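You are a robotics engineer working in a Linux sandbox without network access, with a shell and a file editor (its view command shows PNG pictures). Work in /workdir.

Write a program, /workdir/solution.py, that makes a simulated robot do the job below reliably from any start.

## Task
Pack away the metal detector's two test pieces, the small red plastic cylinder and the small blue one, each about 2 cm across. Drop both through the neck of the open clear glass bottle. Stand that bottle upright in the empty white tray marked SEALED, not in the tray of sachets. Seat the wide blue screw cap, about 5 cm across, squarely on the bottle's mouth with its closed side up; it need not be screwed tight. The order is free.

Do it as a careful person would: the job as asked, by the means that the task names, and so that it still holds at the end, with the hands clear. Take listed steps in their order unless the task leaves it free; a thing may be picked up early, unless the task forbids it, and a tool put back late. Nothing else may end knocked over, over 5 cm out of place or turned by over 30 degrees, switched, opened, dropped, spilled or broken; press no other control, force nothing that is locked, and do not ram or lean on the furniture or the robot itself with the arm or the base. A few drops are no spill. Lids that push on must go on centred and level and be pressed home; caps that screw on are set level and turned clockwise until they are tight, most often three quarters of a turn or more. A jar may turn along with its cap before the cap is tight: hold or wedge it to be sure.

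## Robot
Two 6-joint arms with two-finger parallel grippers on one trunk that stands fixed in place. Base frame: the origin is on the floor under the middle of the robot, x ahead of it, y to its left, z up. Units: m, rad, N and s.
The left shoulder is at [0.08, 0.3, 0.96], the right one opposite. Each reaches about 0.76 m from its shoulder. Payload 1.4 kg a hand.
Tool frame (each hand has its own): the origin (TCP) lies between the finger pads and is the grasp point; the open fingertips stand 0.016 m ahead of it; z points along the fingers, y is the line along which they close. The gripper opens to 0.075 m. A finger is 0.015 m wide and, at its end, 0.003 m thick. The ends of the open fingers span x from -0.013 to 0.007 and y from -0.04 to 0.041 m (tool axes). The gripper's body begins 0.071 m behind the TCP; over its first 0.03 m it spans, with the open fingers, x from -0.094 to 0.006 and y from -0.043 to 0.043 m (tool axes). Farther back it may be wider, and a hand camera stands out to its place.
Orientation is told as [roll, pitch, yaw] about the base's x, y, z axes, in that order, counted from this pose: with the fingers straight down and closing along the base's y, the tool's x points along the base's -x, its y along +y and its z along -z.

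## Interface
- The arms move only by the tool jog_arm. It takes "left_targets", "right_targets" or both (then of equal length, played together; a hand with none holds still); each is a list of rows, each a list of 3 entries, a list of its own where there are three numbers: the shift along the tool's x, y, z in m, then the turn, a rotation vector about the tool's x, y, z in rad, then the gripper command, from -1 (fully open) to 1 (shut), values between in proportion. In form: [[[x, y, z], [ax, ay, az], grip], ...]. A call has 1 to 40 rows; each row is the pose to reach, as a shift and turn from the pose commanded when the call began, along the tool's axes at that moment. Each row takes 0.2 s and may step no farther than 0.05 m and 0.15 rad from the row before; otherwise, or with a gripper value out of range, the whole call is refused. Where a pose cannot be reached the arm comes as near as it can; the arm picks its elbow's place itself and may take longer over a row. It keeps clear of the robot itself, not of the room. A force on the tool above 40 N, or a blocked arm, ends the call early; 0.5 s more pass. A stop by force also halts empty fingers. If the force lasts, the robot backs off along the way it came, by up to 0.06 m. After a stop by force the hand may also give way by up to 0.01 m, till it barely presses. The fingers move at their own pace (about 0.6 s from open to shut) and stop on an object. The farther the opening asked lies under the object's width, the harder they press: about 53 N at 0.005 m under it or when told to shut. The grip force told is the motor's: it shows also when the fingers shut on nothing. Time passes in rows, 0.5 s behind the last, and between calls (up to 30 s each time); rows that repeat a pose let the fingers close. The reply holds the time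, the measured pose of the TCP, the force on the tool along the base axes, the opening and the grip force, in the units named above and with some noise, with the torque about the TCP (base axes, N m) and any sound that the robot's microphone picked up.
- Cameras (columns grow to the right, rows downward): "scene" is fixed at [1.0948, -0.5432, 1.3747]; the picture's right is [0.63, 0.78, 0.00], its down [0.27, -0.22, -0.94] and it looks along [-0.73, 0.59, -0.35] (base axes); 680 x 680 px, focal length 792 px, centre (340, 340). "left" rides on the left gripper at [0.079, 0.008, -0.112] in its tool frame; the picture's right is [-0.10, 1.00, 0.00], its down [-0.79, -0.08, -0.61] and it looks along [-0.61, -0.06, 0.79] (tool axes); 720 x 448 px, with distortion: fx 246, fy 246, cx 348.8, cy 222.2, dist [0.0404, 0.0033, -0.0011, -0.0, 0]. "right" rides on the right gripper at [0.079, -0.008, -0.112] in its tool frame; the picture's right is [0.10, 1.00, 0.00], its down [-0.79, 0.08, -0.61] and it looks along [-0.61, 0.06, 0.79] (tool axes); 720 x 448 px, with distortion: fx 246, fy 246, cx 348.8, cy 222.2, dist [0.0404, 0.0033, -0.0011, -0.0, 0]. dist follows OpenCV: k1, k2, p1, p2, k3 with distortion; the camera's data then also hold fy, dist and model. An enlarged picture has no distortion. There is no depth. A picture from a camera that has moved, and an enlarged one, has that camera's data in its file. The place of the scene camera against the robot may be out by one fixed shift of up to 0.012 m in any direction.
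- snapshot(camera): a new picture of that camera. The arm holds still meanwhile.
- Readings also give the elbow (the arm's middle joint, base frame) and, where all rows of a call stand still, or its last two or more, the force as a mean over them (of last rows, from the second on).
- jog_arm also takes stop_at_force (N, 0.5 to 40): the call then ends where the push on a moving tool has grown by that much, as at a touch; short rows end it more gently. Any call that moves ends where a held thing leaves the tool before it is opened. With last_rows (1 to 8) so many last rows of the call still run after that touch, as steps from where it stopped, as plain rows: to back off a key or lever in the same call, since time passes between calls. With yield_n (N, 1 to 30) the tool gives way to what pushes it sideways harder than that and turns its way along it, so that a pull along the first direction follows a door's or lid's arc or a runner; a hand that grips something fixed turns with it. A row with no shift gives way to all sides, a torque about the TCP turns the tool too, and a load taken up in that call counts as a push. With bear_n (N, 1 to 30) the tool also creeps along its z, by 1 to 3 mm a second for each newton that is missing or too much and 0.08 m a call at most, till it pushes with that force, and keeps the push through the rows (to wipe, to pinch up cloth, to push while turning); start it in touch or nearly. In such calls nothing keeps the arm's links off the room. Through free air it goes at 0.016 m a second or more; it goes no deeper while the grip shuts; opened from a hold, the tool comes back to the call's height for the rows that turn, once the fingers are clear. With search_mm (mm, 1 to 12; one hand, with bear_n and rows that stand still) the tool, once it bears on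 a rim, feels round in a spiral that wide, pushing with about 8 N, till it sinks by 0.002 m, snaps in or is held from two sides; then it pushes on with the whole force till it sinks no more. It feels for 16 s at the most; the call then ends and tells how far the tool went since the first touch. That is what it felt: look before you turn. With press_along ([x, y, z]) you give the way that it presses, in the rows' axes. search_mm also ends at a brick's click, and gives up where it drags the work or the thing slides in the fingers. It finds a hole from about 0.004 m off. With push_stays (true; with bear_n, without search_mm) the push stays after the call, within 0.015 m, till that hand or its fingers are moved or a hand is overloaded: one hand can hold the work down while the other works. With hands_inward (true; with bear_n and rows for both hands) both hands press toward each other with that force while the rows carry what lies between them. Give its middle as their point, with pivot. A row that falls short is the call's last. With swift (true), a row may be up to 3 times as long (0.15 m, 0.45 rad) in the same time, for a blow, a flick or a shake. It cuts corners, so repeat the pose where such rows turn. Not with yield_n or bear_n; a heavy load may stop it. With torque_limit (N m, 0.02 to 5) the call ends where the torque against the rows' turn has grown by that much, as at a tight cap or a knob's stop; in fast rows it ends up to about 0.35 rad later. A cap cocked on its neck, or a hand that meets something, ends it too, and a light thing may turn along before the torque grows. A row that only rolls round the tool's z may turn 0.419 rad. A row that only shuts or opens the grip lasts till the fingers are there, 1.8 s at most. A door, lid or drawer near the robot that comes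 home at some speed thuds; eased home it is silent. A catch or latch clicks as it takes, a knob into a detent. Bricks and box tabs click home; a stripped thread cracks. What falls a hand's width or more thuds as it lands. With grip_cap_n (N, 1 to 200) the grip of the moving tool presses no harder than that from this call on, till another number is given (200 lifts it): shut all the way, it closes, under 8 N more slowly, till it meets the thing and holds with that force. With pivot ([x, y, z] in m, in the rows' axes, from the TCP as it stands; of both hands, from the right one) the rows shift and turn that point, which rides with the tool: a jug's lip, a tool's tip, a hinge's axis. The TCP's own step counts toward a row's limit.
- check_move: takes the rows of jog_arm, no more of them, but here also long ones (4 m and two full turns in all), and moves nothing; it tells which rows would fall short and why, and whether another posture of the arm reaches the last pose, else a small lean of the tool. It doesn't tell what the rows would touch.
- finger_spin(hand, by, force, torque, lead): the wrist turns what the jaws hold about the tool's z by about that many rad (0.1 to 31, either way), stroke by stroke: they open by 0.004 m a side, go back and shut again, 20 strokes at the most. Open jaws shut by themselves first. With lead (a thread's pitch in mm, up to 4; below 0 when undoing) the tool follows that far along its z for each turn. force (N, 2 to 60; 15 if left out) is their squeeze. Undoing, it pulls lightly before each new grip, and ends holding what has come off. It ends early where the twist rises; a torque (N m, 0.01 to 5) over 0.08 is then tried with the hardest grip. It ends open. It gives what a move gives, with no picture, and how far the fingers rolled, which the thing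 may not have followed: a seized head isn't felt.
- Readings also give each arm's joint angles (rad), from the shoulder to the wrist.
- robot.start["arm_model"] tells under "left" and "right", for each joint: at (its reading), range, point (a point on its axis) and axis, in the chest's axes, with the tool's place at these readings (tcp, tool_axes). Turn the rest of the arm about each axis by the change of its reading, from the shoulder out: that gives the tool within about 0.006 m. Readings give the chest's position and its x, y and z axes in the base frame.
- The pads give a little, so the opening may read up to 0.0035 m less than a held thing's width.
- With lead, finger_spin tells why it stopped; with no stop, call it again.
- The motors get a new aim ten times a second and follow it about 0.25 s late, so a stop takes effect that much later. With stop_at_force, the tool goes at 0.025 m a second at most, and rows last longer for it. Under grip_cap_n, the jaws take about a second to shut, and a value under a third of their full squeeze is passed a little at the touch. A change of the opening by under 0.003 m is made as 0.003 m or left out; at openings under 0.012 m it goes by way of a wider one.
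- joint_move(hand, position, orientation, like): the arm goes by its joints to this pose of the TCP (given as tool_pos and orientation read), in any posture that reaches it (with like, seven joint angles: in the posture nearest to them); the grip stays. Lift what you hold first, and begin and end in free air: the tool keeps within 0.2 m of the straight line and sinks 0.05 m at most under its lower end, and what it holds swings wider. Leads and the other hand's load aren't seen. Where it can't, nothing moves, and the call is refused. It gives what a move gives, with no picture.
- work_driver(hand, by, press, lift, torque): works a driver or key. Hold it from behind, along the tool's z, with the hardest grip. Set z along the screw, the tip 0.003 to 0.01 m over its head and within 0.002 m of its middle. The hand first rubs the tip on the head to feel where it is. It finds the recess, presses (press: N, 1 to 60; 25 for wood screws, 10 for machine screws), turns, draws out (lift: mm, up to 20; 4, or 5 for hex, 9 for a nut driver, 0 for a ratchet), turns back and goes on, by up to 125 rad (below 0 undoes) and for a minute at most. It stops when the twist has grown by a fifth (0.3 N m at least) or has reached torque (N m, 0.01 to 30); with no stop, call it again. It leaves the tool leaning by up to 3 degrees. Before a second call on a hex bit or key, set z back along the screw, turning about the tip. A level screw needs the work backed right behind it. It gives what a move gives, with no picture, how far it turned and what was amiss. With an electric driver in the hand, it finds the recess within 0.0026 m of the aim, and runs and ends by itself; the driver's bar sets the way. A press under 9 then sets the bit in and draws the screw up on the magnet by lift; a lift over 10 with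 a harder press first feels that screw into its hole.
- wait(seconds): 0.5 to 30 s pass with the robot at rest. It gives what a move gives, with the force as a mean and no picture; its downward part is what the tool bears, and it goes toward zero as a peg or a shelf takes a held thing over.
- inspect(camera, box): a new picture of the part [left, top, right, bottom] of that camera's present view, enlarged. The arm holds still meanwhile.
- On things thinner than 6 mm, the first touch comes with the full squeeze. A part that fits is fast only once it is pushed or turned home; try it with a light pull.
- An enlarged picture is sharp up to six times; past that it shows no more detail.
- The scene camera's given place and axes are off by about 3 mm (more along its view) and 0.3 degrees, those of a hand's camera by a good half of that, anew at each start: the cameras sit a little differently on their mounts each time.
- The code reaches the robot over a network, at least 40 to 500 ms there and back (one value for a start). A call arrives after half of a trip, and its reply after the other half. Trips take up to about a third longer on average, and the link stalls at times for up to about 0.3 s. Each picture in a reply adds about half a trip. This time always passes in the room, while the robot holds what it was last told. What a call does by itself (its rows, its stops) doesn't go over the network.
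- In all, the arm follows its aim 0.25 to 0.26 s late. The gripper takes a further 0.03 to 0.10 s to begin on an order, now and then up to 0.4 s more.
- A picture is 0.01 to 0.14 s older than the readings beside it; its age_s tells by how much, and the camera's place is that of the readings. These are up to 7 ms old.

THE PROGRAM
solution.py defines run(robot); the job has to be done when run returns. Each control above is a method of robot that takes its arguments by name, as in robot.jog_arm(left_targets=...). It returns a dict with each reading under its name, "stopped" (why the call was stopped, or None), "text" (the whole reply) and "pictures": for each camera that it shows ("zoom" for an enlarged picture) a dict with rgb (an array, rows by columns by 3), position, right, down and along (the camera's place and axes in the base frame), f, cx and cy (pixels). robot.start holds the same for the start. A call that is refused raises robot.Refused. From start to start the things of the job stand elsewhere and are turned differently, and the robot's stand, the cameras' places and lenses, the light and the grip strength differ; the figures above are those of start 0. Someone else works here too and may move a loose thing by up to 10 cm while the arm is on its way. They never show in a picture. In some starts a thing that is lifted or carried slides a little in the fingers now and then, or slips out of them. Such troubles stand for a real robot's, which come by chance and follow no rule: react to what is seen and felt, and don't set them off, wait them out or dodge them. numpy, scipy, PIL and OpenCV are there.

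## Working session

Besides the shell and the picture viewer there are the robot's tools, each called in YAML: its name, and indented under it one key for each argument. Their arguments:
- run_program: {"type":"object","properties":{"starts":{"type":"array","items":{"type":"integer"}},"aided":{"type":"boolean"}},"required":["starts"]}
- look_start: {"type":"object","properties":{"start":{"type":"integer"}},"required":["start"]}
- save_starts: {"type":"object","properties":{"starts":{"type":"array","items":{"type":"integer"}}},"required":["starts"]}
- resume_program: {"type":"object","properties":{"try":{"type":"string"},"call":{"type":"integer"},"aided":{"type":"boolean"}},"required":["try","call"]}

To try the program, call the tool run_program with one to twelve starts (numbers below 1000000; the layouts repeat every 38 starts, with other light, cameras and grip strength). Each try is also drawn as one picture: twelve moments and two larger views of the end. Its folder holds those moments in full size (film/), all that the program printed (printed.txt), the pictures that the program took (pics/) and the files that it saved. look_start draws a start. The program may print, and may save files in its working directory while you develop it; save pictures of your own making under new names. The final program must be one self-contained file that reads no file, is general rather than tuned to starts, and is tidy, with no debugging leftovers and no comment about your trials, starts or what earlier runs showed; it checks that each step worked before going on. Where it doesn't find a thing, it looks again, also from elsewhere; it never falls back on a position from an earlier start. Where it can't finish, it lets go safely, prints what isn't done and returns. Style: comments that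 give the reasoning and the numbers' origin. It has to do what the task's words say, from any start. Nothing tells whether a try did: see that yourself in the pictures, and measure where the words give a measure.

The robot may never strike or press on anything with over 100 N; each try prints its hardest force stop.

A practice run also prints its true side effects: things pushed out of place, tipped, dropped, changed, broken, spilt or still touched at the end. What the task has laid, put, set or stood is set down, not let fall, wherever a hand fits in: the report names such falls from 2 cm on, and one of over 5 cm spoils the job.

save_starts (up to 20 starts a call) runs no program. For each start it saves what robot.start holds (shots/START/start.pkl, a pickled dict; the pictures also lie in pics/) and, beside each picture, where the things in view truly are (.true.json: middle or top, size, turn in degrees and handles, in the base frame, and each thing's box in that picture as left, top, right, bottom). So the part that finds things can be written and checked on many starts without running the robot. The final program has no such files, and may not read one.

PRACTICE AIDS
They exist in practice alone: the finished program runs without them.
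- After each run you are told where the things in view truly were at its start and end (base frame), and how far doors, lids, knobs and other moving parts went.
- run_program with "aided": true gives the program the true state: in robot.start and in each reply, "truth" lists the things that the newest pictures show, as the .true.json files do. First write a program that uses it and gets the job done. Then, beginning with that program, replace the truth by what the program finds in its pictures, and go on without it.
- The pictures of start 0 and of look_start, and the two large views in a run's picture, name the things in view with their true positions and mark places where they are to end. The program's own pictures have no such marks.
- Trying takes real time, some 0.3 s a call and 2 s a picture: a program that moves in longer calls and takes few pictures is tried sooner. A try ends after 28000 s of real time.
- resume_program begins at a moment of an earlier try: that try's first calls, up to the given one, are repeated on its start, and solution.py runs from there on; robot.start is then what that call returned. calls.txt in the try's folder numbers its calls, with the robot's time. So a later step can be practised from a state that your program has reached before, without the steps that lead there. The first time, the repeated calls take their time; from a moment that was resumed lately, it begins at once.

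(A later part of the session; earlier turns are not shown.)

```bash
cd /workdir && cat src/e_plan.py src/f_survey.py
```

```text
# ---------------------------------------------------------------- choosing hand and grip

# The hand's tilts from straight down, in degrees, each with its cost. A degree more gains 3 mm of reach, but the
# camera hangs 2.4 mm lower: for things on the table the tilt ends at 61 degrees, where the camera skims it.
LOW_TILTS = {20: 0.3, 28: 0.15, 35: 0.05, 42: 0, 47: 0.03, 51: 0.17, 54: 0.4, 57: 0.75, 59: 1.1, 61: 2.5}
HIGH_TILTS = {48: 0.03, 54: 0, 60: 0, 66: 0.04, 72: 0.14, 78: 0.37, 84: 0.75, 90: 1.3}

# How each thing is taken. rise: the TCP over the thing's place (a cylinder's middle, the bottle's mouth), which
# keeps the fingertips 3 mm off the table or off the bottle's shoulder. gap: the opening on the way in, some 10 mm
# a side more than the width. force: N, well under the full 53. droop: how far the soft arm sinks under its weight.
Grip = namedtuple("Grip", "rise width gap force droop tilts")
PIECE_GRIP = Grip(0.008, 0.024, 0.044, 25, 0.0, LOW_TILTS)
GRIPS = {"red piece": PIECE_GRIP, "blue piece": PIECE_GRIP, "cap": Grip(0.007, 0.048, 0.064, 30, 0.0, LOW_TILTS),
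         "bottle": Grip(-0.009, 2 * NECK, 0.066, 40, 0.036, HIGH_TILTS)}
TRAVEL = TABLE + 0.2  # a TCP at this height takes the hand over the bottle, and the bottle over the trays

Transfer = namedtuple("Transfer", "cost hand tilt pick_tool goal goal_tool")
NO_WAY = Transfer(np.inf, *[None] * 5)


def cheapest(transfers):
    return min([NO_WAY, *transfers], key=lambda transfer: transfer.cost)


@functools.lru_cache
def hand_balls(gap):
    """The hand as balls (x, y, z, radius in tool axes): fingers' edges, body, and the camera on its stick."""
    balls = []
    for side in (-1, 1):
        corners = finger_corners(gap, side)
        balls += [np.linspace(np.r_[corners[tip], 0], np.r_[corners[root], 0], 9)
                  for tip, root in ((0, 2), (1, 3), (1, 4))]
    balls.append(list(itertools.product((-0.015, -0.045, -0.075), (-0.025, 0, 0.025),
                                        np.arange(-0.085, -0.22, -0.03), [0.024])))
    balls.append(np.linspace([0.01, 0, -0.15, 0.012], np.r_[CAMERA, 0.02], 5))
    return np.vstack(balls)


def grip_point(name, place, tool):
    """The TCP for holding a thing at this place. A far tilted hand grips higher up, so that its camera's housing
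    (13 mm under the lens) keeps 4 mm off the table; but at 28 mm the fingertips get only 5 mm of a piece."""
    return np.r_[place[:2], max(place[2] + GRIPS[name].rise, TABLE + min(0.017 - (tool @ CAMERA)[2], 0.028))]


def tip_reach(name, tilt):
    """How far beyond the TCP's reach a thing may lie. The fingertips pinch 10 mm ahead of it; the last tilt is
    tried even beyond that, since the thing may truly be nearer by the errors of camera and arm."""
    return 0.022 if tilt == max(GRIPS[name].tilts) else 0.01


def way_down(hand, tcp, tool, laden=False):
    """Four poses: at travel height, where the thing is looked at, just over it, and at it.

    A load goes straight down. An empty hand comes a little from behind, and tilts to 65 degrees at most until
    it has looked: beyond that its camera no longer sees down to the thing.
    """
    back = -unit(tool[:, 2] * LEVEL) * (not laden)
    looking = turn(max(lean(tool[:, 2]) - 65 * DEG, 0) * np.cross(back, UP)) @ tool
    return [hand.nearest(tcp + 0.03 * back + max(TRAVEL - tcp[2], 0.07) * UP, looking, 0.008),
            hand.nearest(tcp + 0.03 * back + 0.07 * UP, looking, 0.008),
            hand.nearest(tcp + 0.012 * back + 0.03 * UP, tool, 0.003), (tcp, tool)]


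class Layout:
    """Where things stand (places) and which way a toppled piece lies (lying), and what follows for the hands."""

    def __init__(self, hands, places, lying, trays):
        self.hands, self.places, self.lying = hands, places, lying
        self.trays = trays  # the SEALED one first

    def bottle_in_tray(self):
        return self.trays[0].outside(self.places["bottle"]) < -BODY / 2

    def clearance(self, points, but):
        """Distance from each point to the nearest tray wall or thing."""
        height = points[:, 2]
        gaps = [(np.abs(tray.outside(points) + TRAY_RIM / 2) - TRAY_RIM / 2, height - tray.centre[2])
                for tray in self.trays]
        for name, place in self.places.items():
            if name != but:
                radii, levels = np.transpose(BOTTLE[::-1] if name == "bottle" else SHAPES[name])
                gaps.append((length((points - place) * LEVEL) - np.interp(height - place[2], levels, radii),
                             height - place[2] - levels[-1]))
        gaps = np.moveaxis(gaps, 1, -1)
        return (length(np.maximum(gaps, 0)) + np.minimum(gaps.max(-1), 0)).min(0)

    def pose_cost(self, hand, name, place, yaw, tilt, laden):
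        """The risk of a grip: it grows as the room round the hand, or the spare reach, falls below 20 mm."""
        tool = attitude(yaw, tilt * DEG)
        tcp = grip_point(name, place, tool)
        excess, overbent, _ = hand.strain(*hand.as_reading(tcp + laden * GRIPS[name].droop / 2 * UP, tool))
        # A load has to get all the way, with a little reach left to correct by.
        if excess > (-0.002 if laden else tip_reach(name, tilt)) or overbent > 0:
            return np.inf
        balls, poses = hand_balls(GRIPS[name].gap), way_down(hand, tcp, tool)
        swept = []
        for at, axes in poses + [((a[0] + b[0]) / 2, b[1]) for a, b in zip(poses, poses[1:])]:
            forearm = np.linspace(*hand.skeleton(at, axes), 12)[6:]  # the elbow only ever lifts it off this line
            swept += [np.c_[at + balls[:, :3] @ axes.T, balls[:, 3]], np.c_[forearm, np.full(6, 0.035)]]
        swept = np.vstack(swept)
        room = (self.clearance(swept[:, :3], name) - swept[:, 3]).min()
        if room < -0.006:  # the balls are up to that much too large
            return np.inf
        return 3 * max(1 - room / 0.02, 0) ** 3 + max(1 + (excess + 0.015 * laden) / 0.02, 0) ** 3

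    def best_tool(self, hand, name, place, tilt, laden):
        """The least cost of holding a thing at this place with this tilt, and the tool's axes that have it."""
        bearing, swerves = hand.bearing(place), sorted(np.arange(-60, 61, 10) * DEG, key=abs)
        if name in self.lying and not laden:  # it has to be taken across its round side, give or take 15 degrees
            along = np.arctan(np.tan(np.arctan2(*self.lying[name][1::-1]) - bearing))
            swerves = [along - np.clip(along / 4, -15 * DEG, 15 * DEG)]
        best = np.inf, None
        for swerve in swerves:
            if 0.5 * swerve ** 2 < best[0]:
                cost = self.pose_cost(hand, name, place, bearing + swerve, tilt, laden) + 0.5 * swerve ** 2
                best = (cost, attitude(bearing + swerve, tilt * DEG)) if cost < best[0] else best
        return best

    def picks(self, name, source):
        """The ways to take a thing up, cheapest first."""
        picks = []
        for hand, (tilt, tilt_cost) in itertools.product(self.hands, GRIPS[name].tilts.items()):
            cost, tool = self.best_tool(hand, name, source, tilt, False)
            if cost < np.inf:
                picks.append(Transfer(cost + tilt_cost, hand, tilt, tool, None, None))
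        return sorted(picks, key=lambda pick: pick.cost)

    def deliver(self, name, picks, goals):
        """The best way from one of these grips to one of the goals (place, cost). The tilt stays the same
        throughout, so that the thing stays upright."""
        best = NO_WAY
        for pick, (goal, goal_cost) in itertools.product(picks, sorted(goals, key=lambda goal: goal[1])):
            if pick.cost + goal_cost < best.cost:
                cost, tool = self.best_tool(pick.hand, name, goal, pick.tilt, True)
                best = cheapest([best, pick._replace(cost=pick.cost + goal_cost + cost, goal=goal, goal_tool=tool)])
        return best

    def tray_spots(self):
        """Places for the mouth in the tray: near its middle, but away from other things and where a hand can
        easily get over the bottle."""
        tray, spots = self.trays[0], []
        play = tray.half - TRAY_RIM - BODY - 0.018  # leaves 18 mm to the wall for the errors of camera and arm
        for share in itertools.product((-1, -0.5, 0, 0.5, 1), (-1, 0, 1)):
            offset = tray.axes[:, :2] @ (share * play)
            mouth = (tray.centre + offset) * LEVEL + (TABLE + TRAY_FLOOR + BOTTLE_HEIGHT) * UP
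            excess = min(hand.strain(mouth + 0.03 * UP, attitude(hand.bearing(mouth), 45 * DEG))[0]
                         for hand in self.hands)
            room = min([length((place - mouth) * LEVEL) - BODY - SHAPES[name][1][0]
                        for name, place in self.places.items() if name != "bottle"] + [0.05])
            if room > 0.01:
                spots.append((mouth, 0.3 * np.square(share).sum() + 25 * max(excess + 0.02, 0) + 50 * (0.05 - room)))
        return spots

    def free_spots(self, name, depth=0.16):
        """The roomiest places for setting a thing down: between the arms, and no nearer than the job's own things,
        where there is sure to be table."""
        front = min([place[0] for place in self.places.values()] + [tray.centre[0] - 0.06 for tray in self.trays])
        floor = np.array(list(itertools.product(front + np.arange(0.01, depth, 0.02), np.arange(-0.15, 0.25, 0.025),
                                                [TABLE])))
        radius, height = (BODY, BOTTLE_HEIGHT) if name == "bottle" else np.max(SHAPES[name], 0)
        room = np.min([self.clearance(floor, name)] + [tray.outside(floor) for tray in self.trays], 0) - radius
        costs = 2 * np.maximum(1 - room / 0.06, 0) ** 2 + 5 * np.hypot(floor[:, 0], np.abs(floor[:, 1]) + 0.3)
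        order = [index for index in np.argsort(costs) if room[index] > 0.015][:12]
        return [(floor[index] + height * UP, costs[index] - costs.min()) for index in order]

    def plan(self, name):
        """The next transfer for a thing, and whether it goes all the way or to a place from which it can."""
        picks = self.picks(name, self.places[name])
        if name in self.lying:
            # A piece drops onto its foot once its axis is raised beyond 43 degrees (its diagonal). So it is taken
            # steeply and set down with nearly level fingers, at the front, where the camera hangs beside the table.
            picks = [pick._replace(tilt=88) if pick.tilt <= 35 else pick._replace(cost=pick.cost + 5)
                     for pick in picks]
            return self.deliver(name, picks, self.free_spots(name, 0.02)), False
        if name == "bottle":
            goals = self.tray_spots()
        else:
            goals = [(self.places["bottle"] + (SHAPES[name][-1][1] + 0.008) * UP, 0)]
        best = direct = self.deliver(name, picks, goals)
        handover = 1.5  # a second grip is about as risky as one with 4 mm of room
        for spot, cost in self.free_spots(name):
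            if handover + cost < best.cost:
                first = self.deliver(name, picks, [(spot, handover + cost)])
                if first.cost < best.cost:
                    second = self.deliver(name, self.picks(name, spot), goals)
                    best = cheapest([best, first._replace(cost=first.cost + second.cost)])
        return best, best is direct

    def make_room(self, name):
        """A thing that keeps the hands from this one, and a transfer that takes it away."""
        for other in sorted(self.places.keys() - {name}, key=lambda other: other == "bottle"):
            rest = {thing: place for thing, place in self.places.items() if thing != other}
            if Layout(self.hands, rest, self.lying, self.trays).picks(name, rest[name]):
                spots = self.tray_spots() if other == "bottle" else self.free_spots(other)
                spots = [spot for spot in spots if length(spot[0] - self.places[other]) > 0.035]
                transfer = self.deliver(other, self.picks(other, self.places[other]), spots)
                if transfer is not NO_WAY:
                    return other, transfer
        return name, NO_WAY


# ---------------------------------------------------------------- surveying

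# Least quality of a fit. In clear view a cylinder gives about 0.9, the bottle 0.6 and a tray 0.5; clutter gives
# about half as much.
SURE, LIKELY, BOTTLE_LIKELY, TRAY_SURE, TRAY_LIKELY = 0.8, 0.55, 0.42, 0.32, 0.22
NOT_SEEN = Fit(None, None, 0.0)
ANY_WAY = (UP, *heading(np.arange(0, 180, 15) * DEG))  # the axis of a piece that may have toppled


def standing_height(name):
    return TABLE + SHAPES[name][-1][1]


def sight(cameras, name, height, axes=(UP,), free_axis=False, bottom=None):
    """A cylinder at about this height: the fits, by camera, of the place and axis that most speaks for.
    What shows in line with the bottle's bottom is left out: through the glass its distance is unsure."""
    found = []
    for camera in cameras:
        for guess in cylinder_candidates(camera.view, name, height):
            if bottom is not None and length(np.cross(unit(guess - camera.view.eye), bottom - guess)) < BODY:
                continue
            view = camera.enlarge(guess, 0.04)
            fits = [seek_cylinder(view, name, guess, axis, free_axis) for axis in axes]
            note('.sight', name, camera.name, best_of(fits), np.array([f.quality for f in fits], float))  #DEV
            least = LIKELY + 0.15 * (len(axes) > 1)  # among many axes, one will fit clutter by chance
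            fits = [fit for fit in fits if fit.quality > least and abs(fit.centre[2] - height) < 0.03]
            found += [(camera, fit) for fit in fits]
            if fits and best_of(fits).quality > SURE:
                break
    # Each camera may be out by some 20 mm before it is registered.
    groups = [{camera: fit for camera, fit in found
               if length(fit.centre - lead.centre) < 0.04 and fit.axis @ lead.axis > np.cos(12 * DEG)}
              for _, lead in found]
    return max(groups, key=lambda seen: merge(seen).quality, default={})


def merge(seen):
    """One fit out of several cameras': the median of the good ones, with the sum of all their qualities."""
    if not seen:
        return NOT_SEEN
    good = [fit for fit in seen.values() if fit.quality > best_of(seen.values()).quality - 0.15]
    centre, axis, _ = (np.median(values, 0) for values in zip(*good))
    return Fit(centre, unit(axis), sum(fit.quality for fit in seen.values()))


def register(cameras, names):
    """Find these things standing on the table, and shift the cameras so that they agree on them.

    A thing's size gives its distance, and so the camera's true height; level, the cameras meet at their mean.
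    """
    sightings = {name: sight(cameras, name, standing_height(name)) for name in names}
    moves = {}
    for _ in range(5):
        misses = defaultdict(list)
        for name, seen in sightings.items():
            centres = {camera: fit.centre for camera, fit in seen.items() if fit.quality > SURE}
            for camera, centre in centres.items():
                place = np.mean([centres[other] + moves.get(other, 0) for other in centres], 0)
                misses[camera].append(place * LEVEL + standing_height(name) * UP - centre)
        moves = {camera: np.median(miss, 0) for camera, miss in misses.items()}
        common = sum((camera.shifts[camera.post] + move) * LEVEL / len(moves) for camera, move in moves.items())
        moves = {camera: move - common for camera, move in moves.items()}
    for camera, move in moves.items():
        camera.correct(move)
    return {name: merge({camera: fit._replace(centre=fit.centre + moves.get(camera, 0)) for camera, fit in seen.items()})
            for name, seen in sightings.items()}


def find_bottle(cameras):
    """The mouth of the upright bottle, confirmed in an enlarged picture; or None."""
    for guess in bottle_candidates([camera.view for camera in cameras]):
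        for camera in sorted(cameras, key=lambda camera: unit(guess - camera.view.eye)[2]):  # steepest view first
            if camera.view.sees(guess):
                fit = seek_mouth(camera.enlarge(guess - 0.015 * UP, 0.05), guess, 0.015, 0.015)
                note('bottle', camera.name, guess, fit)  #DEV
                if fit.quality > BOTTLE_LIKELY and abs(fit.centre[2] - guess[2]) < 0.015:
                    return (fit.centre + guess) / 2
    return None


def shows_inside(camera, name, bottom):
    """Whether a piece's colour shows through the glass, in the space that two pieces fill over the bottom."""
    if not camera.view.sees(bottom):
        return False
    view = camera.enlarge(bottom, 0.06)
    space = view.project(bottom + np.vstack([ring(BODY, height, 24)[0] for height in (-0.02, 0.027)]))
    inside = cv2.fillConvexPoly(np.zeros(view.open.shape, np.uint8), cv2.convexHull(space.astype(np.int32)), 1)
    radius, half = np.max(PIECE, 0)
    share = (colour_mask(view, name) & (inside > 0)).sum() / view.scale(bottom) ** 2 / (4 * radius * half)
    note('inside', name, camera.name, share, view=view)  #DEV
    return share > 0.2  # of its side view: the label or the other piece may hide most of it


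class Survey:
    """What the cameras show, gathered over one or more pairs of lookouts.

    astray: the things that were taken up and not set down again, and so may be anywhere.
    packed: the things known to be in or on the bottle; those newly seen there are added.
    """

    def __init__(self, cameras, astray, packed):
        self.cameras, self.astray, self.packed = cameras, astray, packed
        self.fits = {name: NOT_SEEN for name in SHAPES if name not in packed}
        self.sealed_tray, self.sachet_tray, self.mouth = NOT_SEEN, NOT_SEEN, None

    def look(self):
        views = [camera.look() for camera in self.cameras]
        fits = register(self.cameras, [name for name in self.fits if name not in self.astray])
        self.sealed_tray = best_of([self.sealed_tray, find_sealed_tray(views)])
        self.sachet_tray = best_of([self.sachet_tray, find_sachet_tray(views)])
        if "cap" in self.astray - self.packed:
            fits["cap"] = self.trace_cap()
        if self.mouth is None:
            self.set_mouth(find_bottle(self.cameras))
        for name in PIECES:
            if name in self.astray - self.packed and self.mouth is not None:
                fits[name] = self.trace_piece(name)
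        self.fits = {name: best_of([fit, fits.get(name, fit)]) for name, fit in self.fits.items()
                     if name not in self.packed}

    def trays(self):
        return [tray for tray in (self.sealed_tray, self.sachet_tray) if tray.quality > TRAY_LIKELY]

    def floor(self, place):
        return TABLE + TRAY_FLOOR * any(tray.outside(place) < 0 for tray in self.trays())

    def set_mouth(self, place):
        if place is not None:
            self.mouth = place * LEVEL + (self.floor(place) + BOTTLE_HEIGHT) * UP

    def trace_cap(self):
        cap = merge(sight(self.cameras, "cap", TABLE + BOTTLE_HEIGHT, free_axis=True))
        note('cap', cap)  #DEV
        if cap.quality < SURE:
            return merge(sight(self.cameras, "cap", standing_height("cap")))
        self.set_mouth(cap.centre)  # nothing else could hold it up there, and it hides the rim
        # Seated, the cap's middle is 3 mm under the rim. Caught on the rim, it is 13 mm over it, or leans.
        if cap.centre[2] < self.mouth[2] + 0.003 and lean(cap.axis) < 6 * DEG:
            self.packed.add("cap")
        return cap

    def trace_piece(self, name):
        """Each camera that shows the piece's colour in the bottle counts as much as a sure fit elsewhere."""
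        bottom = self.mouth + (0.023 - BOTTLE_HEIGHT) * UP
        outside = merge(sight(self.cameras, name, standing_height(name), ANY_WAY, bottom=bottom))
        if SURE * sum(shows_inside(camera, name, bottom) for camera in self.cameras) > outside.quality:
            self.packed.add(name)
        return outside

    def missing(self, for_sure):
        """What has not been found. The tray of sachets only matters where it is near enough to show."""
        least, tray_least = (SURE, TRAY_SURE) if for_sure else (LIKELY, TRAY_LIKELY)
        names = ["empty tray"] * int(self.sealed_tray.quality <= tray_least) + ["bottle"] * (self.mouth is None)
        return names + [name for name, fit in self.fits.items() if fit.quality < least]

    def layout(self, hands):
        places = {"bottle": self.mouth}
        for name, (centre, _, _) in self.fits.items():
            resting = self.floor(centre) + SHAPES[name][-1][1]
            places[name] = np.r_[centre[:2], resting] if centre[2] < resting + 0.012 else centre
        lying = {name: fit.axis for name, fit in self.fits.items() if lean(fit.axis) > 60 * DEG}
        return Layout(hands, places, lying, self.trays())
```

```bash
cd /workdir && cat src/g_job.py; cat dev/devlog.py
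```

```text
# ---------------------------------------------------------------- the job

class Impasse(Exception):
    """Trying again would not help."""


class Job:
    def __init__(self, robot):
        self.hands = [Hand(robot, side) for side in ("left", "right")]
        self.scene = Camera(robot, "scene")
        self.astray, self.packed = set(), set()  # as in Survey
        self.layout = None
        self.errand = None  # the name and transfer of the thing last reached for

    def survey(self):
        """Find everything; what one pair of lookouts does not show for sure is sought from the next, and what
        is still missing then gets a second round."""
        survey = Survey([*self.hands, self.scene], self.astray, self.packed)
        for for_sure, post in itertools.product((True, False), range(len(LOOKOUTS))):
            if survey.missing(for_sure):
                for hand in self.hands:
                    hand.go_to_lookout(post)
                survey.look()
                note('survey', post, survey.missing(for_sure), survey.mouth, survey.fits, [c.shifts[c.post] for c in survey.cameras])  #DEV
        if missing := survey.missing(for_sure=False):
            raise Impasse("cannot find the " + " or the ".join(missing))
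        self.layout = survey.layout(self.hands)

    def look_closely(self, name, hand):
        """Seen from close by, in nearly the posture of the grip, a thing shows the arm's error there. Returns
        whether it is still in its place."""
        place = self.layout.places[name]
        hand.look()
        if name == "bottle":
            fit = seek_mouth(hand.enlarge(place - 0.012 * UP, 0.05), place, 0.018, 0.02)
        else:
            axis = self.layout.lying.get(name, UP)
            fit = seek_cylinder(hand.enlarge(place, 0.045), name, place, axis, free_axis=name in self.astray)
        note('close', name, hand.name, (fit.centre - place) * 1e3, fit.axis, fit.quality, 'twist', rotvec(hand.twist) / DEG)  #DEV
        # The arm is out by up to 12 mm, and the survey by about as much at worst.
        if fit.quality < (BOTTLE_LIKELY if name == "bottle" else LIKELY) or length(fit.centre - place) > 0.025:
            return False
        hand.correct(place - fit.centre)
        return True

    def pick(self, name, transfer):
        hand, grip, place = transfer.hand, GRIPS[name], self.layout.places[name]
        for other in self.hands:
            if other is not hand:
                other.go_to_lookout(0)  # only this one leaves the whole table to the working arm
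        self.errand, hand.post, hand.gap = (name, transfer), None, grip.gap
        at = grip_point(name, place, transfer.pick_tool), transfer.pick_tool
        over, look, _, _ = way_down(hand, *at)
        hand.play(sweep(hand.aim, hand.as_reading(*over)))
        # The second look is from higher up and more steeply, in case a tray's wall hides the thing's foot.
        for pose in look, hand.nearest(look[0] + 0.035 * UP, look[1] @ turn([0, 10 * DEG, 0]), 0.008):
            hand.move(pose, pose, step=0.02)
            if self.look_closely(name, hand):
                break
        else:
            hand.shifts.pop(None)  # the error learnt at an earlier thing may be to blame
            raise Setback(f"the {name} is not where it was")
        note('excess', hand.strain(*hand.as_reading(*at))[0] * 1e3)  #DEV
        if hand.strain(*hand.as_reading(*at))[0] > tip_reach(name, transfer.tilt):
            raise Setback(f"the {name} is too far off for this grip")
        hand.settle(*way_down(hand, *at)[2], across=0.002)
        hand.settle(*at, across=0.0015, height=0.002)
        self.astray.add(name)
        opening = hand.set_gap(0, grip_cap_n=grip.force)
        note('grip', name, opening, (hand.pose()[0] - at[0]) * 1e3, hand.shifts[None] * 1e3)  #DEV
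        if not -0.006 < opening - grip.width < 0.003:  # the pads give by up to 3.5 mm
            hand.set_gap(grip.gap)
            raise Setback(f"the fingers did not close on the {name}")
        tcp, tool = hand.pose()
        hand.droop, hand.load = grip.droop, (place - tcp) @ tool * [1, 0, 1]  # the fingers centre it
        self.rise(hand)

    def rise(self, hand):
        """Up to travel height, by the way that leads down to where the hand is."""
        tcp, tool = hand.pose()
        if tcp[2] < TRAVEL - 0.01:
            over, look, near, _ = way_down(hand, tcp, tool, hand.holds())
            hand.move(near, step=0.01)
            hand.move(look, over, step=0.02)

    def carry(self, name, transfer):
        """To travel height over the goal. Returns the way down from there."""
        hand, tool = transfer.hand, transfer.goal_tool
        way = way_down(hand, transfer.goal - tool @ hand.load, tool, laden=True)
        if hand.holds():
            hand.move(way[0], step=0.02)
        if not hand.holds():
            raise Setback(f"the {name} slipped out of the fingers")
        return way

    def set_down(self, name, transfer):
        hand = transfer.hand
        _, look, near, (tcp, tool) = self.carry(name, transfer)
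        hand.move(look, near, (tcp + 0.022 * UP, tool), step=0.01)
        # The arm's height is known to about 5 mm; the thing touches down on the way to 8 mm under its place.
        if hand.lower(hand.pose()[0][2] - tcp[2] + 0.008) > 0.028:
            raise Setback(f"the {name} came down on something")
        hand.set_gap(GRIPS[name].gap)
        if name not in self.layout.lying:  # a toppled piece is let go on its edge, and may fall either way
            self.astray.discard(name)

    def stand_in_tray(self, transfer):
        """Before the bottle goes down, the other cameras make sure that the tray is still under it."""
        self.carry("bottle", transfer)
        tray = find_sealed_tray([camera.look() for camera in (*self.hands, self.scene) if camera is not transfer.hand])
        note('tray', tray.centre, self.layout.trays[0].centre)  #DEV
        # Of the 18 mm that were planned between bottle and wall, 10 may be lost to the change of view.
        if tray.quality > TRAY_SURE and tray.outside(transfer.goal) > -TRAY_RIM - BODY - 0.008:
            self.layout.trays[0] = tray
            transfer = self.layout.deliver("bottle", [transfer], self.layout.tray_spots())
            if transfer is NO_WAY:
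                raise Setback("the tray has been moved out of this hand's reach")
        self.set_down("bottle", transfer)

    def sight_together(self, name, hand, mouth, doubt):
        """The held thing and the mouth in one picture of the hand's camera. Between the two, neither the arm's
        errors nor a slide in the fingers matter."""
        tcp, tool = hand.pose()
        if not hand.holds():
            raise Setback(f"the {name} slipped out of the fingers")
        view = hand.enlarge((tcp + mouth) / 2 - 0.005 * UP, 0.04 + doubt)
        view.open[:] = True  # the thing hangs out of the fingers toward the camera
        held = seek_cylinder(view, name, tcp + tool @ hand.load, free_axis=True)
        if name in PIECES and lean(held.axis) < 8 * DEG:  # so squat an outline doesn't tell a smaller lean
            held = held._replace(centre=fit_cylinder(view, name, held.centre).centre, axis=UP)
        hide_cylinder(view, name, held.centre, held.axis)
        rim = seek_mouth(view, mouth, 0.8 * doubt, doubt)
        note('both', name, (held.centre - SHAPES[name][-1][1] * held.axis - rim.centre) @ turn([0, 0, hand.bearing(tcp)]) * 1e3, held.axis[:2], held.quality, rim.quality, (rim.centre - mouth) * 1e3, (held.centre - tcp) @ tool * 1e3, view=view, fits=(held, rim))  #DEV
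        if held.quality < LIKELY or length(held.centre - tcp) > 0.03:
            raise Setback(f"cannot make out the {name} in the fingers")
        if rim.quality < BOTTLE_LIKELY - 0.07:  # part of the rim is hidden
            raise Setback("the bottle is not where it was")
        hand.load = (held.centre - tcp) @ tool
        return held, rim.centre

    def cross_check(self, cap, mouth, away):
        """How much farther away the mouth is than the hand's camera makes it, which has only the sizes of cap and
        rim to go by (good to 1 mm). The scene camera sees both from the side, unless something is in the way."""
        if not self.scene.view.sees(mouth):
            return 0.0
        view = self.scene.enlarge(mouth, 0.06)
        seen = seek_cylinder(view, "cap", cap.centre, cap.axis)
        hide_cylinder(view, "cap", seen.centre, seen.axis)
        expected = mouth + seen.centre - cap.centre
        rim = seek_mouth(view, expected, 0.001, 0.005)
        across = unit(np.cross(UP, rim.centre - view.eye))
        miss, share = (rim.centre - expected) @ across, away @ across
        note('witness', seen.quality, rim.quality, 'k', share, 'farther', miss / share * 1e3, view=view, fits=(seen, rim))  #DEV
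        if min(seen.quality, rim.quality) < BOTTLE_LIKELY or abs(miss) > 0.004:  # a finger hides part of the cap
            return 0.0
        return miss * share / (share ** 2 + 0.3 ** 2)  # least squares: across its view it is good to 0.3 mm

    def line_up(self, name, transfer, tolerance):
        """Bring the held thing level and just over the mouth, and yield its foot's height over the rim.

        Asked again, it lifts the thing and lines it up anew, a little farther or nearer: the distance along the
        line of sight is what a picture tells least well.
        """
        hand, mouth = transfer.hand, self.layout.places["bottle"]
        tcp, tool = self.carry(name, transfer)[-1]
        aim, axes = hand.as_reading(tcp + 0.022 * UP, tool)
        hand.come_down((aim, axes))
        hand.look()
        away, nudges = unit(tool[:, 2] * LEVEL), [0, 0, 0.001, -0.001, 0.002, -0.002]
        radius, half = np.max(SHAPES[name], 0)
        for attempt in range(30):  # three or four are usual; the arm scatters by up to a millimetre
            held, mouth = self.sight_together(name, hand, mouth, 0.008 if attempt else 0.02)
            foot, sight_line = held.centre - half * held.axis, hand.view.eye - held.centre
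            # So high that the camera sees the rim's whole width under the thing's near edge.
            hover = 0.005 + radius * max(sight_line[2] + half, 0) / length(sight_line[:2])
            goal = mouth + hover * UP
            if name == "cap":
                goal += self.cross_check(held, mouth, away) * away
            miss = foot - goal - nudges[0] * away
            if length(miss[:2]) < tolerance and -0.003 < miss[2] < 0.005 and lean(held.axis) < 4 * DEG:
                note('peck', name, miss @ turn([0, 0, hand.bearing(tcp)]) * 1e3, (goal - mouth) @ away * 1e3, nudges[0] * 1e3)  #DEV
                yield (foot - mouth)[2]
                nudges.pop(0)
                if not nudges:
                    raise Setback(f"the {name} catches on the rim")
                miss = foot - goal - nudges[0] * away
            if lean(held.axis) > 1.5 * DEG:
                righting, lever = swing(held.axis, UP), foot - hand.pose()[0]
                aim, axes = aim + lever - righting @ lever, righting @ axes
            # Of a miss under 1.5 mm, about half is the arm's scatter, which is not to be chased.
            aim = aim - miss + np.clip(miss / 2, -0.00075, 0.00075) * (length(miss) < 0.004)
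            hand.come_down((aim, axes))
        raise Setback(f"cannot line the {name} up with the mouth")

    def drop_in(self, name, transfer):
        """A piece has 3.5 mm of play in the neck. It is let go with its foot at the rim: the fingers don't fit in."""
        hand = transfer.hand
        hand.lower(next(self.line_up(name, transfer, 0.0012)))
        hand.set_gap(GRIPS[name].width + 0.01)

    def seat_cap(self, transfer):
        """The cap has 1.5 mm of play on the neck, and is home with its foot 16 mm under the rim. If it stops more
        than half of that short, it is lifted off again."""
        hand = transfer.hand
        for height in self.line_up("cap", transfer, 0.0008):
            if hand.lower(height + 0.016) < 0.008:
                break
        hand.set_gap(GRIPS["cap"].gap)

    def get_clear(self):
        """Take the working hand up and away. What it still holds after a setback is first stood on a free part of
        the table, or else where it came from."""
        if self.errand:
            name, transfer = self.errand
            hand = transfer.hand
            if hand.holds():
                self.rise(hand)
                back = self.layout.deliver(name, [transfer], self.layout.free_spots(name))
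                if back is NO_WAY or np.array_equal(back.goal, transfer.goal):
                    back = transfer._replace(goal=self.layout.places[name], goal_tool=transfer.pick_tool)
                self.errand = name, back
                self.set_down(name, back)
            if hand.gap == 0:
                hand.set_gap(GRIPS[name].gap)
            self.rise(hand)
            self.errand = None

    def next_errand(self):
        """The next thing to move, its transfer, and whether that takes it all the way.

        The bottle goes first: it can only be held by its neck, which the cap covers, and once in the tray it
        stands where a hand can get over it.
        """
        pieces = [name for name in PIECES if name not in self.packed]
        names = (pieces or ["cap"]) if self.layout.bottle_in_tray() else ["bottle"]
        name, transfer, final = min(((name, *self.layout.plan(name)) for name in names), key=lambda plan: plan[1].cost)
        if transfer is not NO_WAY:
            return name, transfer, final
        for name in names:
            other, transfer = self.layout.make_room(name)
            if transfer is not NO_WAY:
                return other, transfer, False
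        raise Impasse(f"neither hand can get at the {names[0]} and take it to its place")

    def work(self):
        """Survey, move one thing, and survey again: each survey is also the check of the step before."""
        for hand in self.hands:
            hand.unfold()
        for _ in range(18):  # four things, each perhaps handed over, as many tries again, and the last check
            try:
                self.get_clear()
                self.survey()
                if "cap" in self.packed:
                    return
                name, transfer, final = self.next_errand()
                note('plan', name, final, transfer.hand.name, transfer.tilt, transfer.cost, transfer.goal)  #DEV
                self.pick(name, transfer)
                if not final:
                    self.set_down(name, transfer)
                elif name == "bottle":
                    self.stand_in_tray(transfer)
                elif name == "cap":
                    self.seat_cap(transfer)
                else:
                    self.drop_in(name, transfer)
            except Setback as setback:
                print(f"Trying again: {setback}.")
                note('setback', str(setback))  #DEV
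        raise Impasse("too many setbacks")

    def let_go(self):
        """Leave the hands empty and clear. A thing that finds no place is lowered where it is, till it is borne."""
        with contextlib.suppress(Setback):
            self.get_clear()
        for hand in self.hands:
            with contextlib.suppress(Setback):
                if hand.holds():
                    hand.lower(hand.pose()[0][2] - TABLE)
            with contextlib.suppress(Setback):
                hand.set_gap(WIDEST)
                self.rise(hand)

    def undone(self):
        steps = [f"the {name} is not in the bottle" for name in PIECES if name not in self.packed]
        if not (self.layout and self.layout.bottle_in_tray()):
            steps.append("the bottle is not in the SEALED tray")
        return steps + ["the cap is not seated"] * ("cap" not in self.packed)


def run(robot):
    job = Job(robot)
    try:
        job.work()
    except (Impasse, Setback, robot.Refused) as trouble:
        print(f"Giving up: {trouble}.")
        job.let_go()
    print("Not done: " + "; ".join(job.undone()) + "." if job.undone() else "Done.")

import pickle, traceback
np.set_printoptions(suppress=True,linewidth=200,precision=3)
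LOG=[]; STATE={'calls':0,'t':0,'truth':{}}
def vd(v):
    d=dict(v.__dict__); d['open']=v.open.copy(); return d
def fmt(x):
    if isinstance(x,(float,np.floating)): return '%.3f'%x
    if isinstance(x,np.ndarray): return str(x.round(1 if np.abs(x).max()>1.5 else 4 if x.ndim==0 else 3).tolist()).replace(' ','')
    if isinstance(x,(list,tuple)): return '('+' '.join(map(fmt,x))+')'
    if isinstance(x,dict): return ' '.join(k[:3]+fmt(v) for k,v in x.items())
    return str(x)
def note(tag,*a,view=None,fits=None):
    open('notes.txt','a').write('%d t%.0f %s %s\n'%(STATE['calls'],STATE['t'],tag,' '.join(map(fmt,a))))
    if view is not None: LOG.append((tag,STATE['calls'],a[0],vd(view),[tuple(f) for f in fits or []]))
class Spy:
    def __init__(s,r): s.r=r; s.start=r.start; s.Refused=r.Refused
    def __getattr__(s,k):
        def f(**kw):
            r=getattr(s.r,k)(**kw); STATE['calls']+=1; STATE['t']=r.get('time',STATE['t'])
            ex=[l for l in r['text'].split('\n') if not l.startswith(('left_','right_','chest','time')) and 'joints allow' not in l]
            if ex and k=='jog_arm': note('TEXT',ex)
            if k=='snapshot':
              for t in r.get('truth',[]):
                if t['name'] in('test piece','cap','lab bottle','tray'):
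                    key=(t['name'],tuple(t['centre']),t['tilt'])
                    if key not in STATE['truth']: STATE['truth'][key]=1; note('  TRUE',*key)
            return r
        return f
_run=run
def run(robot):
    try: _run(Spy(robot))
    except Exception: print(traceback.format_exc()[-1500:])
    pickle.dump(LOG,open('log.pkl','wb'))
```

run_program:
  starts: [76,77,78,79,80,81,82,83,84,85]
  aided: true

```text
start 76: the program ran to its end; ended at 245 s after 189 calls; force stops 0; side effects: none; picture: runs/031_start76/film.png
truly, at the start (base frame, m): test piece middle [0.497, 0.08, 0.891], turned 21.0 degrees; lab bottle middle [0.671, 0.116, 0.948], turned -23.0 degrees; test piece middle [0.584, 0.028, 0.891], turned 2.0 degrees; tray middle [0.498, -0.136, 0.9], turned -160.0 degrees; cap middle [0.48, 0.224, 0.893], turned 90.0 degrees; powder sachet middle [0.479, 0.346, 0.888], turned 89.0 degrees; powder sachet middle [0.477, 0.417, 0.888], turned 88.0 degrees; powder sachet middle [0.477, 0.417, 0.896], turned 87.0 degrees; powder sachet middle [0.477, 0.484, 0.888], turned 93.0 degrees; powder sachet middle [0.477, 0.484, 0.896], turned 90.0 degrees; desiccant canister middle [0.529, -0.431, 0.894], turned 80.0 degrees; tray middle [0.52, 0.45, 0.895], turned -90.0 degrees; powder sachet middle [0.564, 0.346, 0.896], turned 92.0 degrees; desiccant canister middle [0.528, -0.472, 0.894], turned -72.0 degrees; powder sachet middle [0.565, 0.415, 0.888], turned 89.0 degrees; powder sachet middle [0.565, 0.415, 0.896], turned 90.0 degrees
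truly, at the end (base frame, m): lab bottle middle [0.499, -0.139, 0.952], turned -51.0 degrees; tray middle [0.498, -0.136, 0.9], turned -160.0 degrees; cap middle [0.499, -0.139, 1.017], turned 59.0 degrees
truly, parts that move: metal detector reject flap turns from 0 (shut) to 50 (open) degrees: -0 at the start, -0 to -0 on the way, -0 at the end; tag printer print key slides from 0 (shut) to 3 (open) mm: -0 at the start, -0 to -0 on the way, -0 at the end; metal detector main switch turns from 0 (shut) to 90 (open) degrees: 0 at the start, 0 to 0 on the way, 0 at the end
Done.

start 77: the program ran to its end; ended at 235 s after 197 calls; force stops 0; side effects: none; picture: runs/031_start77/film.png
truly, at the start (base frame, m): test piece middle [0.531, 0.086, 0.891], turned 6.0 degrees; lab bottle middle [0.698, 0.078, 0.948], turned -61.0 degrees; test piece middle [0.458, 0.091, 0.891], turned 84.0 degrees; tray middle [0.515, -0.107, 0.9], turned -59.0 degrees; cap middle [0.523, 0.25, 0.893], turned 90.0 degrees; desiccant canister middle [0.529, -0.331, 0.894], turned 80.0 degrees; powder sachet middle [0.479, 0.446, 0.888], turned 89.0 degrees; desiccant canister middle [0.528, -0.372, 0.894], turned -72.0 degrees; desiccant dish middle [0.55, -0.35, 0.891], turned 90.0 degrees; desiccant canister middle [0.571, -0.331, 0.894], turned 66.0 degrees; desiccant canister middle [0.571, -0.371, 0.894], turned -154.0 degrees; powder sachet middle [0.477, 0.517, 0.888], turned 88.0 degrees; powder sachet middle [0.477, 0.517, 0.896], turned 87.0 degrees; powder sachet middle [0.564, 0.446, 0.888], turned 92.0 degrees; powder sachet middle [0.564, 0.446, 0.896], turned 92.0 degrees; pill bottle middle [0.53, -0.53, 0.929], turned 46.0 degrees
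truly, at the end (base frame, m): lab bottle middle [0.52, -0.103, 0.952], turned -84.0 degrees; tray middle [0.515, -0.107, 0.9], turned -59.0 degrees; cap middle [0.52, -0.103, 1.017], turned 55.0 degrees
truly, parts that move: metal detector reject flap turns from 0 (shut) to 50 (open) degrees: -0 at the start, -0 to -0 on the way, -0 at the end; metal detector main switch turns from 0 (shut) to 90 (open) degrees: 0 at the start, 0 to 0 on the way, 0 at the end; metal detector reset button slides from 0 (shut) to 3 (open) mm: -0 at the start, -0 to -0 on the way, -0 at the end; tag printer print key slides from 0 (shut) to 3 (open) mm: -0 at the start, -0 to -0 on the way, -0 at the end
Done.

start 78: the program ran to its end; ended at 284 s after 204 calls; force stops 0; side effects: none; picture: runs/031_start78/film.png
truly, at the start (base frame, m): test piece middle [0.454, 0.016, 0.891], turned 94.0 degrees; lab bottle middle [0.635, 0.14, 0.948], turned 97.0 degrees; test piece middle [0.443, 0.11, 0.891], turned -45.0 degrees; tray middle [0.494, -0.157, 0.9], turned 2.0 degrees; cap middle [0.48, 0.169, 0.893], turned 90.0 degrees; desiccant canister middle [0.529, -0.331, 0.894], turned 80.0 degrees; powder sachet middle [0.479, 0.446, 0.888], turned 89.0 degrees; desiccant canister middle [0.528, -0.372, 0.894], turned -72.0 degrees; desiccant dish middle [0.55, -0.35, 0.891], turned 90.0 degrees; desiccant canister middle [0.571, -0.331, 0.894], turned 66.0 degrees; desiccant canister middle [0.571, -0.371, 0.894], turned -154.0 degrees; powder sachet middle [0.477, 0.517, 0.888], turned 88.0 degrees; powder sachet middle [0.477, 0.517, 0.896], turned 87.0 degrees; powder sachet middle [0.564, 0.446, 0.888], turned 92.0 degrees; powder sachet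 middle [0.564, 0.446, 0.896], turned 92.0 degrees; pill bottle middle [0.53, -0.53, 0.929], turned 46.0 degrees
truly, at the end (base frame, m): lab bottle middle [0.498, -0.151, 0.952], turned 66.0 degrees; tray middle [0.494, -0.157, 0.9], turned 2.0 degrees; cap middle [0.498, -0.151, 1.017], turned 60.0 degrees; desiccant canister middle [0.529, -0.331, 0.894], turned 80.0 degrees; desiccant canister middle [0.571, -0.331, 0.894], turned 66.0 degrees; desiccant canister middle [0.528, -0.372, 0.894], turned -72.0 degrees; desiccant dish middle [0.55, -0.35, 0.891], turned 90.0 degrees; desiccant canister middle [0.571, -0.371, 0.894], turned -154.0 degrees
truly, parts that move: metal detector reject flap turns from 0 (shut) to 50 (open) degrees: -0 at the start, -0 to -0 on the way, -0 at the end; metal detector main switch turns from 0 (shut) to 90 (open) degrees: 0 at the start, 0 to 0 on the way, 0 at the end; metal detector reset button slides from 0 (shut) to 3 (open) mm: -0 at the start, -0 to -0 on the way, -0 at the end
Done.

start 79: the program ran to its end; ended at 264 s after 203 calls; force stops 0; side effects: none; picture: runs/031_start79/film.png
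truly, at the start (base frame, m): test piece middle [0.614, -0.015, 0.891], turned 150.0 degrees; lab bottle middle [0.715, 0.084, 0.948], turned 108.0 degrees; test piece middle [0.478, 0.129, 0.891], turned -157.0 degrees; tray middle [0.545, -0.142, 0.9], turned 171.0 degrees; cap middle [0.53, 0.169, 0.893], turned 90.0 degrees; powder sachet middle [0.529, 0.296, 0.888], turned 89.0 degrees; powder sachet middle [0.527, 0.434, 0.896], turned 90.0 degrees; tray middle [0.57, 0.4, 0.895], turned -90.0 degrees; powder sachet middle [0.526, 0.503, 0.888], turned 91.0 degrees; powder sachet middle [0.614, 0.434, 0.888], turned 89.0 degrees; powder sachet middle [0.614, 0.434, 0.896], turned 89.0 degrees; desiccant canister middle [0.579, -0.481, 0.894], turned 80.0 degrees; desiccant dish middle [0.6, -0.5, 0.891], turned 90.0 degrees; desiccant canister middle [0.578, -0.522, 0.894], turned -72.0 degrees; desiccant canister middle [0.621, -0.481, 0.894], turned 66.0 degrees; powder sachet middle [0.611, 0.504, 0.888], turned 88.0 degrees
truly, at the end (base frame, m): lab bottle middle [0.554, -0.139, 0.952], turned 86.0 degrees; tray middle [0.545, -0.142, 0.9], turned 171.0 degrees; cap middle [0.554, -0.139, 1.017], turned 63.0 degrees
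truly, parts that move: metal detector reject flap turns from 0 (shut) to 50 (open) degrees: -0 at the start, -0 to -0 on the way, -0 at the end; tag printer print key slides from 0 (shut) to 3 (open) mm: -0 at the start, -0 to -0 on the way, -0 at the end; metal detector main switch turns from 0 (shut) to 90 (open) degrees: 0 at the start, 0 to 0 on the way, 0 at the end
Done.

start 80: the program ran to its end; ended at 344 s after 227 calls; force stops 0; side effects: none; picture: runs/031_start80/film.png
truly, at the start (base frame, m): test piece middle [0.546, 0.02, 0.891], turned 44.0 degrees; lab bottle middle [0.685, 0.146, 0.948], turned 113.0 degrees; test piece middle [0.664, 0.014, 0.891], turned 115.0 degrees; tray middle [0.599, -0.236, 0.9], turned -33.0 degrees; cap middle [0.58, 0.212, 0.893], turned 90.0 degrees; powder sachet middle [0.579, 0.346, 0.888], turned 89.0 degrees; powder sachet middle [0.577, 0.417, 0.888], turned 88.0 degrees; powder sachet middle [0.577, 0.417, 0.896], turned 87.0 degrees; powder sachet middle [0.577, 0.484, 0.888], turned 93.0 degrees; powder sachet middle [0.577, 0.484, 0.896], turned 90.0 degrees; desiccant canister middle [0.629, -0.431, 0.894], turned 80.0 degrees; tray middle [0.62, 0.45, 0.895], turned -90.0 degrees; powder sachet middle [0.664, 0.346, 0.896], turned 92.0 degrees; desiccant canister middle [0.628, -0.472, 0.894], turned -72.0 degrees; powder sachet middle [0.665, 0.415, 0.888], turned 89.0 degrees; powder sachet middle [0.665, 0.415, 0.896], turned 90.0 degrees
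truly, at the end (base frame, m): lab bottle middle [0.564, -0.204, 0.952], turned 82.0 degrees; tray middle [0.599, -0.236, 0.9], turned -33.0 degrees; cap middle [0.564, -0.204, 1.017], turned 46.0 degrees
truly, parts that move: metal detector reject flap turns from 0 (shut) to 50 (open) degrees: -0 at the start, -0 to -0 on the way, -0 at the end; metal detector main switch turns from 0 (shut) to 90 (open) degrees: 0 at the start, 0 to 0 on the way, 0 at the end; tag printer print key slides from 0 (shut) to 3 (open) mm: -0 at the start, -0 to -0 on the way, -0 at the end
Done.

start 81: the program ran to its end; ended at 335 s after 226 calls; force stops 0; side effects: none; picture: runs/031_start81/film.png
truly, at the start (base frame, m): test piece middle [0.579, 0.059, 0.891], turned 132.0 degrees; lab bottle middle [0.62, 0.239, 0.948], turned 67.0 degrees; test piece middle [0.49, 0.202, 0.891], turned 118.0 degrees; tray middle [0.57, -0.189, 0.9], turned -13.0 degrees; cap middle [0.53, 0.26, 0.893], turned 90.0 degrees; powder sachet middle [0.527, 0.417, 0.888], turned 88.0 degrees; powder sachet middle [0.527, 0.417, 0.896], turned 87.0 degrees; powder sachet middle [0.614, 0.346, 0.896], turned 92.0 degrees; powder sachet middle [0.527, 0.484, 0.888], turned 93.0 degrees; powder sachet middle [0.527, 0.484, 0.896], turned 90.0 degrees; tray middle [0.57, 0.45, 0.895], turned -90.0 degrees; powder sachet middle [0.615, 0.415, 0.896], turned 90.0 degrees; powder sachet middle [0.526, 0.553, 0.888], turned 91.0 degrees; powder sachet middle [0.614, 0.484, 0.888], turned 89.0 degrees; powder sachet middle [0.614, 0.484, 0.896], turned 89.0 degrees; desiccant canister middle [0.579, -0.431, 0.894], turned 80.0 degrees
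truly, at the end (base frame, m): lab bottle middle [0.547, -0.185, 0.952], turned 29.0 degrees; tray middle [0.57, -0.189, 0.9], turned -13.0 degrees; cap middle [0.547, -0.185, 1.017], turned -18.0 degrees
Done.

start 82: the program ran to its end; ended at 281 s after 205 calls; force stops 0; side effects: none; picture: runs/031_start82/film.png
truly, at the start (base frame, m): test piece middle [0.428, -0.022, 0.891], turned 163.0 degrees; lab bottle middle [0.696, 0.082, 0.948], turned -132.0 degrees; test piece middle [0.552, -0.003, 0.891], turned 155.0 degrees; tray middle [0.481, -0.251, 0.9], turned -86.0 degrees; cap middle [0.513, 0.15, 0.893], turned 90.0 degrees; powder sachet middle [0.479, 0.346, 0.888], turned 89.0 degrees; powder sachet middle [0.477, 0.417, 0.896], turned 87.0 degrees; powder sachet middle [0.477, 0.484, 0.888], turned 93.0 degrees; powder sachet middle [0.477, 0.484, 0.896], turned 90.0 degrees; desiccant canister middle [0.529, -0.431, 0.894], turned 80.0 degrees; tray middle [0.52, 0.45, 0.895], turned -90.0 degrees; desiccant canister middle [0.528, -0.472, 0.894], turned -72.0 degrees; powder sachet middle [0.565, 0.415, 0.896], turned 90.0 degrees; desiccant dish middle [0.55, -0.45, 0.891], turned 90.0 degrees; desiccant canister middle [0.571, -0.431, 0.894], turned 66.0 degrees; powder sachet middle [0.476, 0.553, 0.888], turned 91.0 degrees
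truly, at the end (base frame, m): lab bottle middle [0.48, -0.225, 0.952], turned -164.0 degrees; tray middle [0.481, -0.251, 0.9], turned -86.0 degrees; cap middle [0.48, -0.225, 1.017], turned 56.0 degrees
truly, parts that move: metal detector reject flap turns from 0 (shut) to 50 (open) degrees: -0 at the start, -0 to -0 on the way, -0 at the end; metal detector main switch turns from 0 (shut) to 90 (open) degrees: 0 at the start, 0 to 0 on the way, 0 at the end; metal detector reset button slides from 0 (shut) to 3 (open) mm: -0 at the start, -0 to -0 on the way, -0 at the end
Done.

start 83: the program ran to its end; ended at 261 s after 204 calls; force stops 0; side effects: none; picture: runs/031_start83/film.png
truly, at the start (base frame, m): test piece middle [0.617, -0.049, 0.891], turned 119.0 degrees; lab bottle middle [0.66, 0.065, 0.948], turned 18.0 degrees; test piece middle [0.483, 0.083, 0.891], turned -61.0 degrees; tray middle [0.478, -0.184, 0.9], turned -99.0 degrees; cap middle [0.526, 0.15, 0.893], turned 90.0 degrees; powder sachet middle [0.479, 0.346, 0.888], turned 89.0 degrees; powder sachet middle [0.477, 0.417, 0.896], turned 87.0 degrees; powder sachet middle [0.477, 0.484, 0.888], turned 93.0 degrees; powder sachet middle [0.477, 0.484, 0.896], turned 90.0 degrees; desiccant canister middle [0.529, -0.431, 0.894], turned 80.0 degrees; tray middle [0.52, 0.45, 0.895], turned -90.0 degrees; powder sachet middle [0.564, 0.346, 0.888], turned 92.0 degrees; powder sachet middle [0.564, 0.346, 0.896], turned 92.0 degrees; desiccant canister middle [0.528, -0.472, 0.894], turned -72.0 degrees; powder sachet middle [0.565, 0.415, 0.896], turned 90.0 degrees; desiccant dish middle [0.55, -0.45, 0.891], turned 90.0 degrees
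truly, at the end (base frame, m): lab bottle middle [0.478, -0.184, 0.952], turned -5.0 degrees; tray middle [0.478, -0.184, 0.9], turned -99.0 degrees; cap middle [0.478, -0.184, 1.017], turned 62.0 degrees
truly, parts that move: metal detector reject flap turns from 0 (shut) to 50 (open) degrees: -0 at the start, -0 to -0 on the way, -0 at the end; metal detector main switch turns from 0 (shut) to 90 (open) degrees: 0 at the start, 0 to 0 on the way, 0 at the end; metal detector reset button slides from 0 (shut) to 3 (open) mm: -0 at the start, -0 to -0 on the way, -0 at the end; tag printer print key slides from 0 (shut) to 3 (open) mm: -0 at the start, -0 to -0 on the way, -0 at the end
Done.

start 84: the program ran to its end; ended at 302 s after 200 calls; force stops 0; side effects: none; picture: runs/031_start84/film.png
truly, at the start (base frame, m): test piece middle [0.637, -0.138, 0.891], turned -130.0 degrees; lab bottle middle [0.576, -0.062, 0.948], turned 73.0 degrees; test piece middle [0.602, 0.052, 0.891], turned -80.0 degrees; tray middle [0.577, -0.287, 0.9], turned 106.0 degrees; cap middle [0.546, 0.1, 0.893], turned 90.0 degrees; powder sachet middle [0.579, 0.296, 0.888], turned 89.0 degrees; powder sachet middle [0.577, 0.367, 0.888], turned 88.0 degrees; powder sachet middle [0.577, 0.367, 0.896], turned 87.0 degrees; powder sachet middle [0.577, 0.434, 0.888], turned 93.0 degrees; powder sachet middle [0.577, 0.434, 0.896], turned 90.0 degrees; tray middle [0.62, 0.4, 0.895], turned -90.0 degrees; powder sachet middle [0.664, 0.296, 0.896], turned 92.0 degrees; powder sachet middle [0.576, 0.503, 0.888], turned 91.0 degrees; powder sachet middle [0.665, 0.365, 0.888], turned 89.0 degrees; powder sachet middle [0.665, 0.365, 0.896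], turned 90.0 degrees; desiccant canister middle [0.629, -0.481, 0.894], turned 80.0 degrees
truly, at the end (base frame, m): lab bottle middle [0.574, -0.287, 0.952], turned 49.0 degrees; tray middle [0.577, -0.287, 0.9], turned 106.0 degrees; cap middle [0.574, -0.287, 1.017], turned 51.0 degrees
truly, parts that move: metal detector main switch turns from 0 (shut) to 90 (open) degrees: 0 at the start, 0 to 0 on the way, 0 at the end
Done.

start 85: the program ran to its end; ended at 336 s after 257 calls; force stops 0; side effects: none; picture: runs/031_start85/film.png
truly, at the start (base frame, m): test piece middle [0.531, 0.222, 0.891], turned 94.0 degrees; lab bottle middle [0.766, 0.188, 0.948], turned 8.0 degrees; test piece middle [0.631, 0.241, 0.891], turned 81.0 degrees; tray middle [0.559, -0.027, 0.9], turned 92.0 degrees; cap middle [0.58, 0.291, 0.893], turned 90.0 degrees; powder sachet middle [0.579, 0.396, 0.888], turned 89.0 degrees; powder sachet middle [0.577, 0.467, 0.888], turned 88.0 degrees; powder sachet middle [0.577, 0.467, 0.896], turned 87.0 degrees; desiccant canister middle [0.629, -0.381, 0.894], turned 80.0 degrees; desiccant canister middle [0.628, -0.422, 0.894], turned -72.0 degrees; desiccant dish middle [0.65, -0.4, 0.891], turned 90.0 degrees; powder sachet middle [0.664, 0.396, 0.896], turned 92.0 degrees; desiccant canister middle [0.671, -0.381, 0.894], turned 66.0 degrees; powder sachet middle [0.577, 0.534, 0.888], turned 93.0 degrees; powder sachet middle [0.577, 0.534, 0.896], turned 90.0 degrees; tray middle [0.62, 0.5, 0.895], turned -90.0 degrees
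truly, at the end (base frame, m): lab bottle middle [0.557, -0.02, 0.952], turned -17.0 degrees; tray middle [0.559, -0.027, 0.9], turned 92.0 degrees; cap middle [0.557, -0.02, 1.017], turned 29.0 degrees
truly, parts that move: metal detector reject flap turns from 0 (shut) to 50 (open) degrees: -0 at the start, -0 to -0 on the way, -0 at the end; tag printer print key slides from 0 (shut) to 3 (open) mm: -0 at the start, -0 to -0 on the way, -0 at the end
Trying again: cannot make out the blue piece in the fingers.
Done.
```

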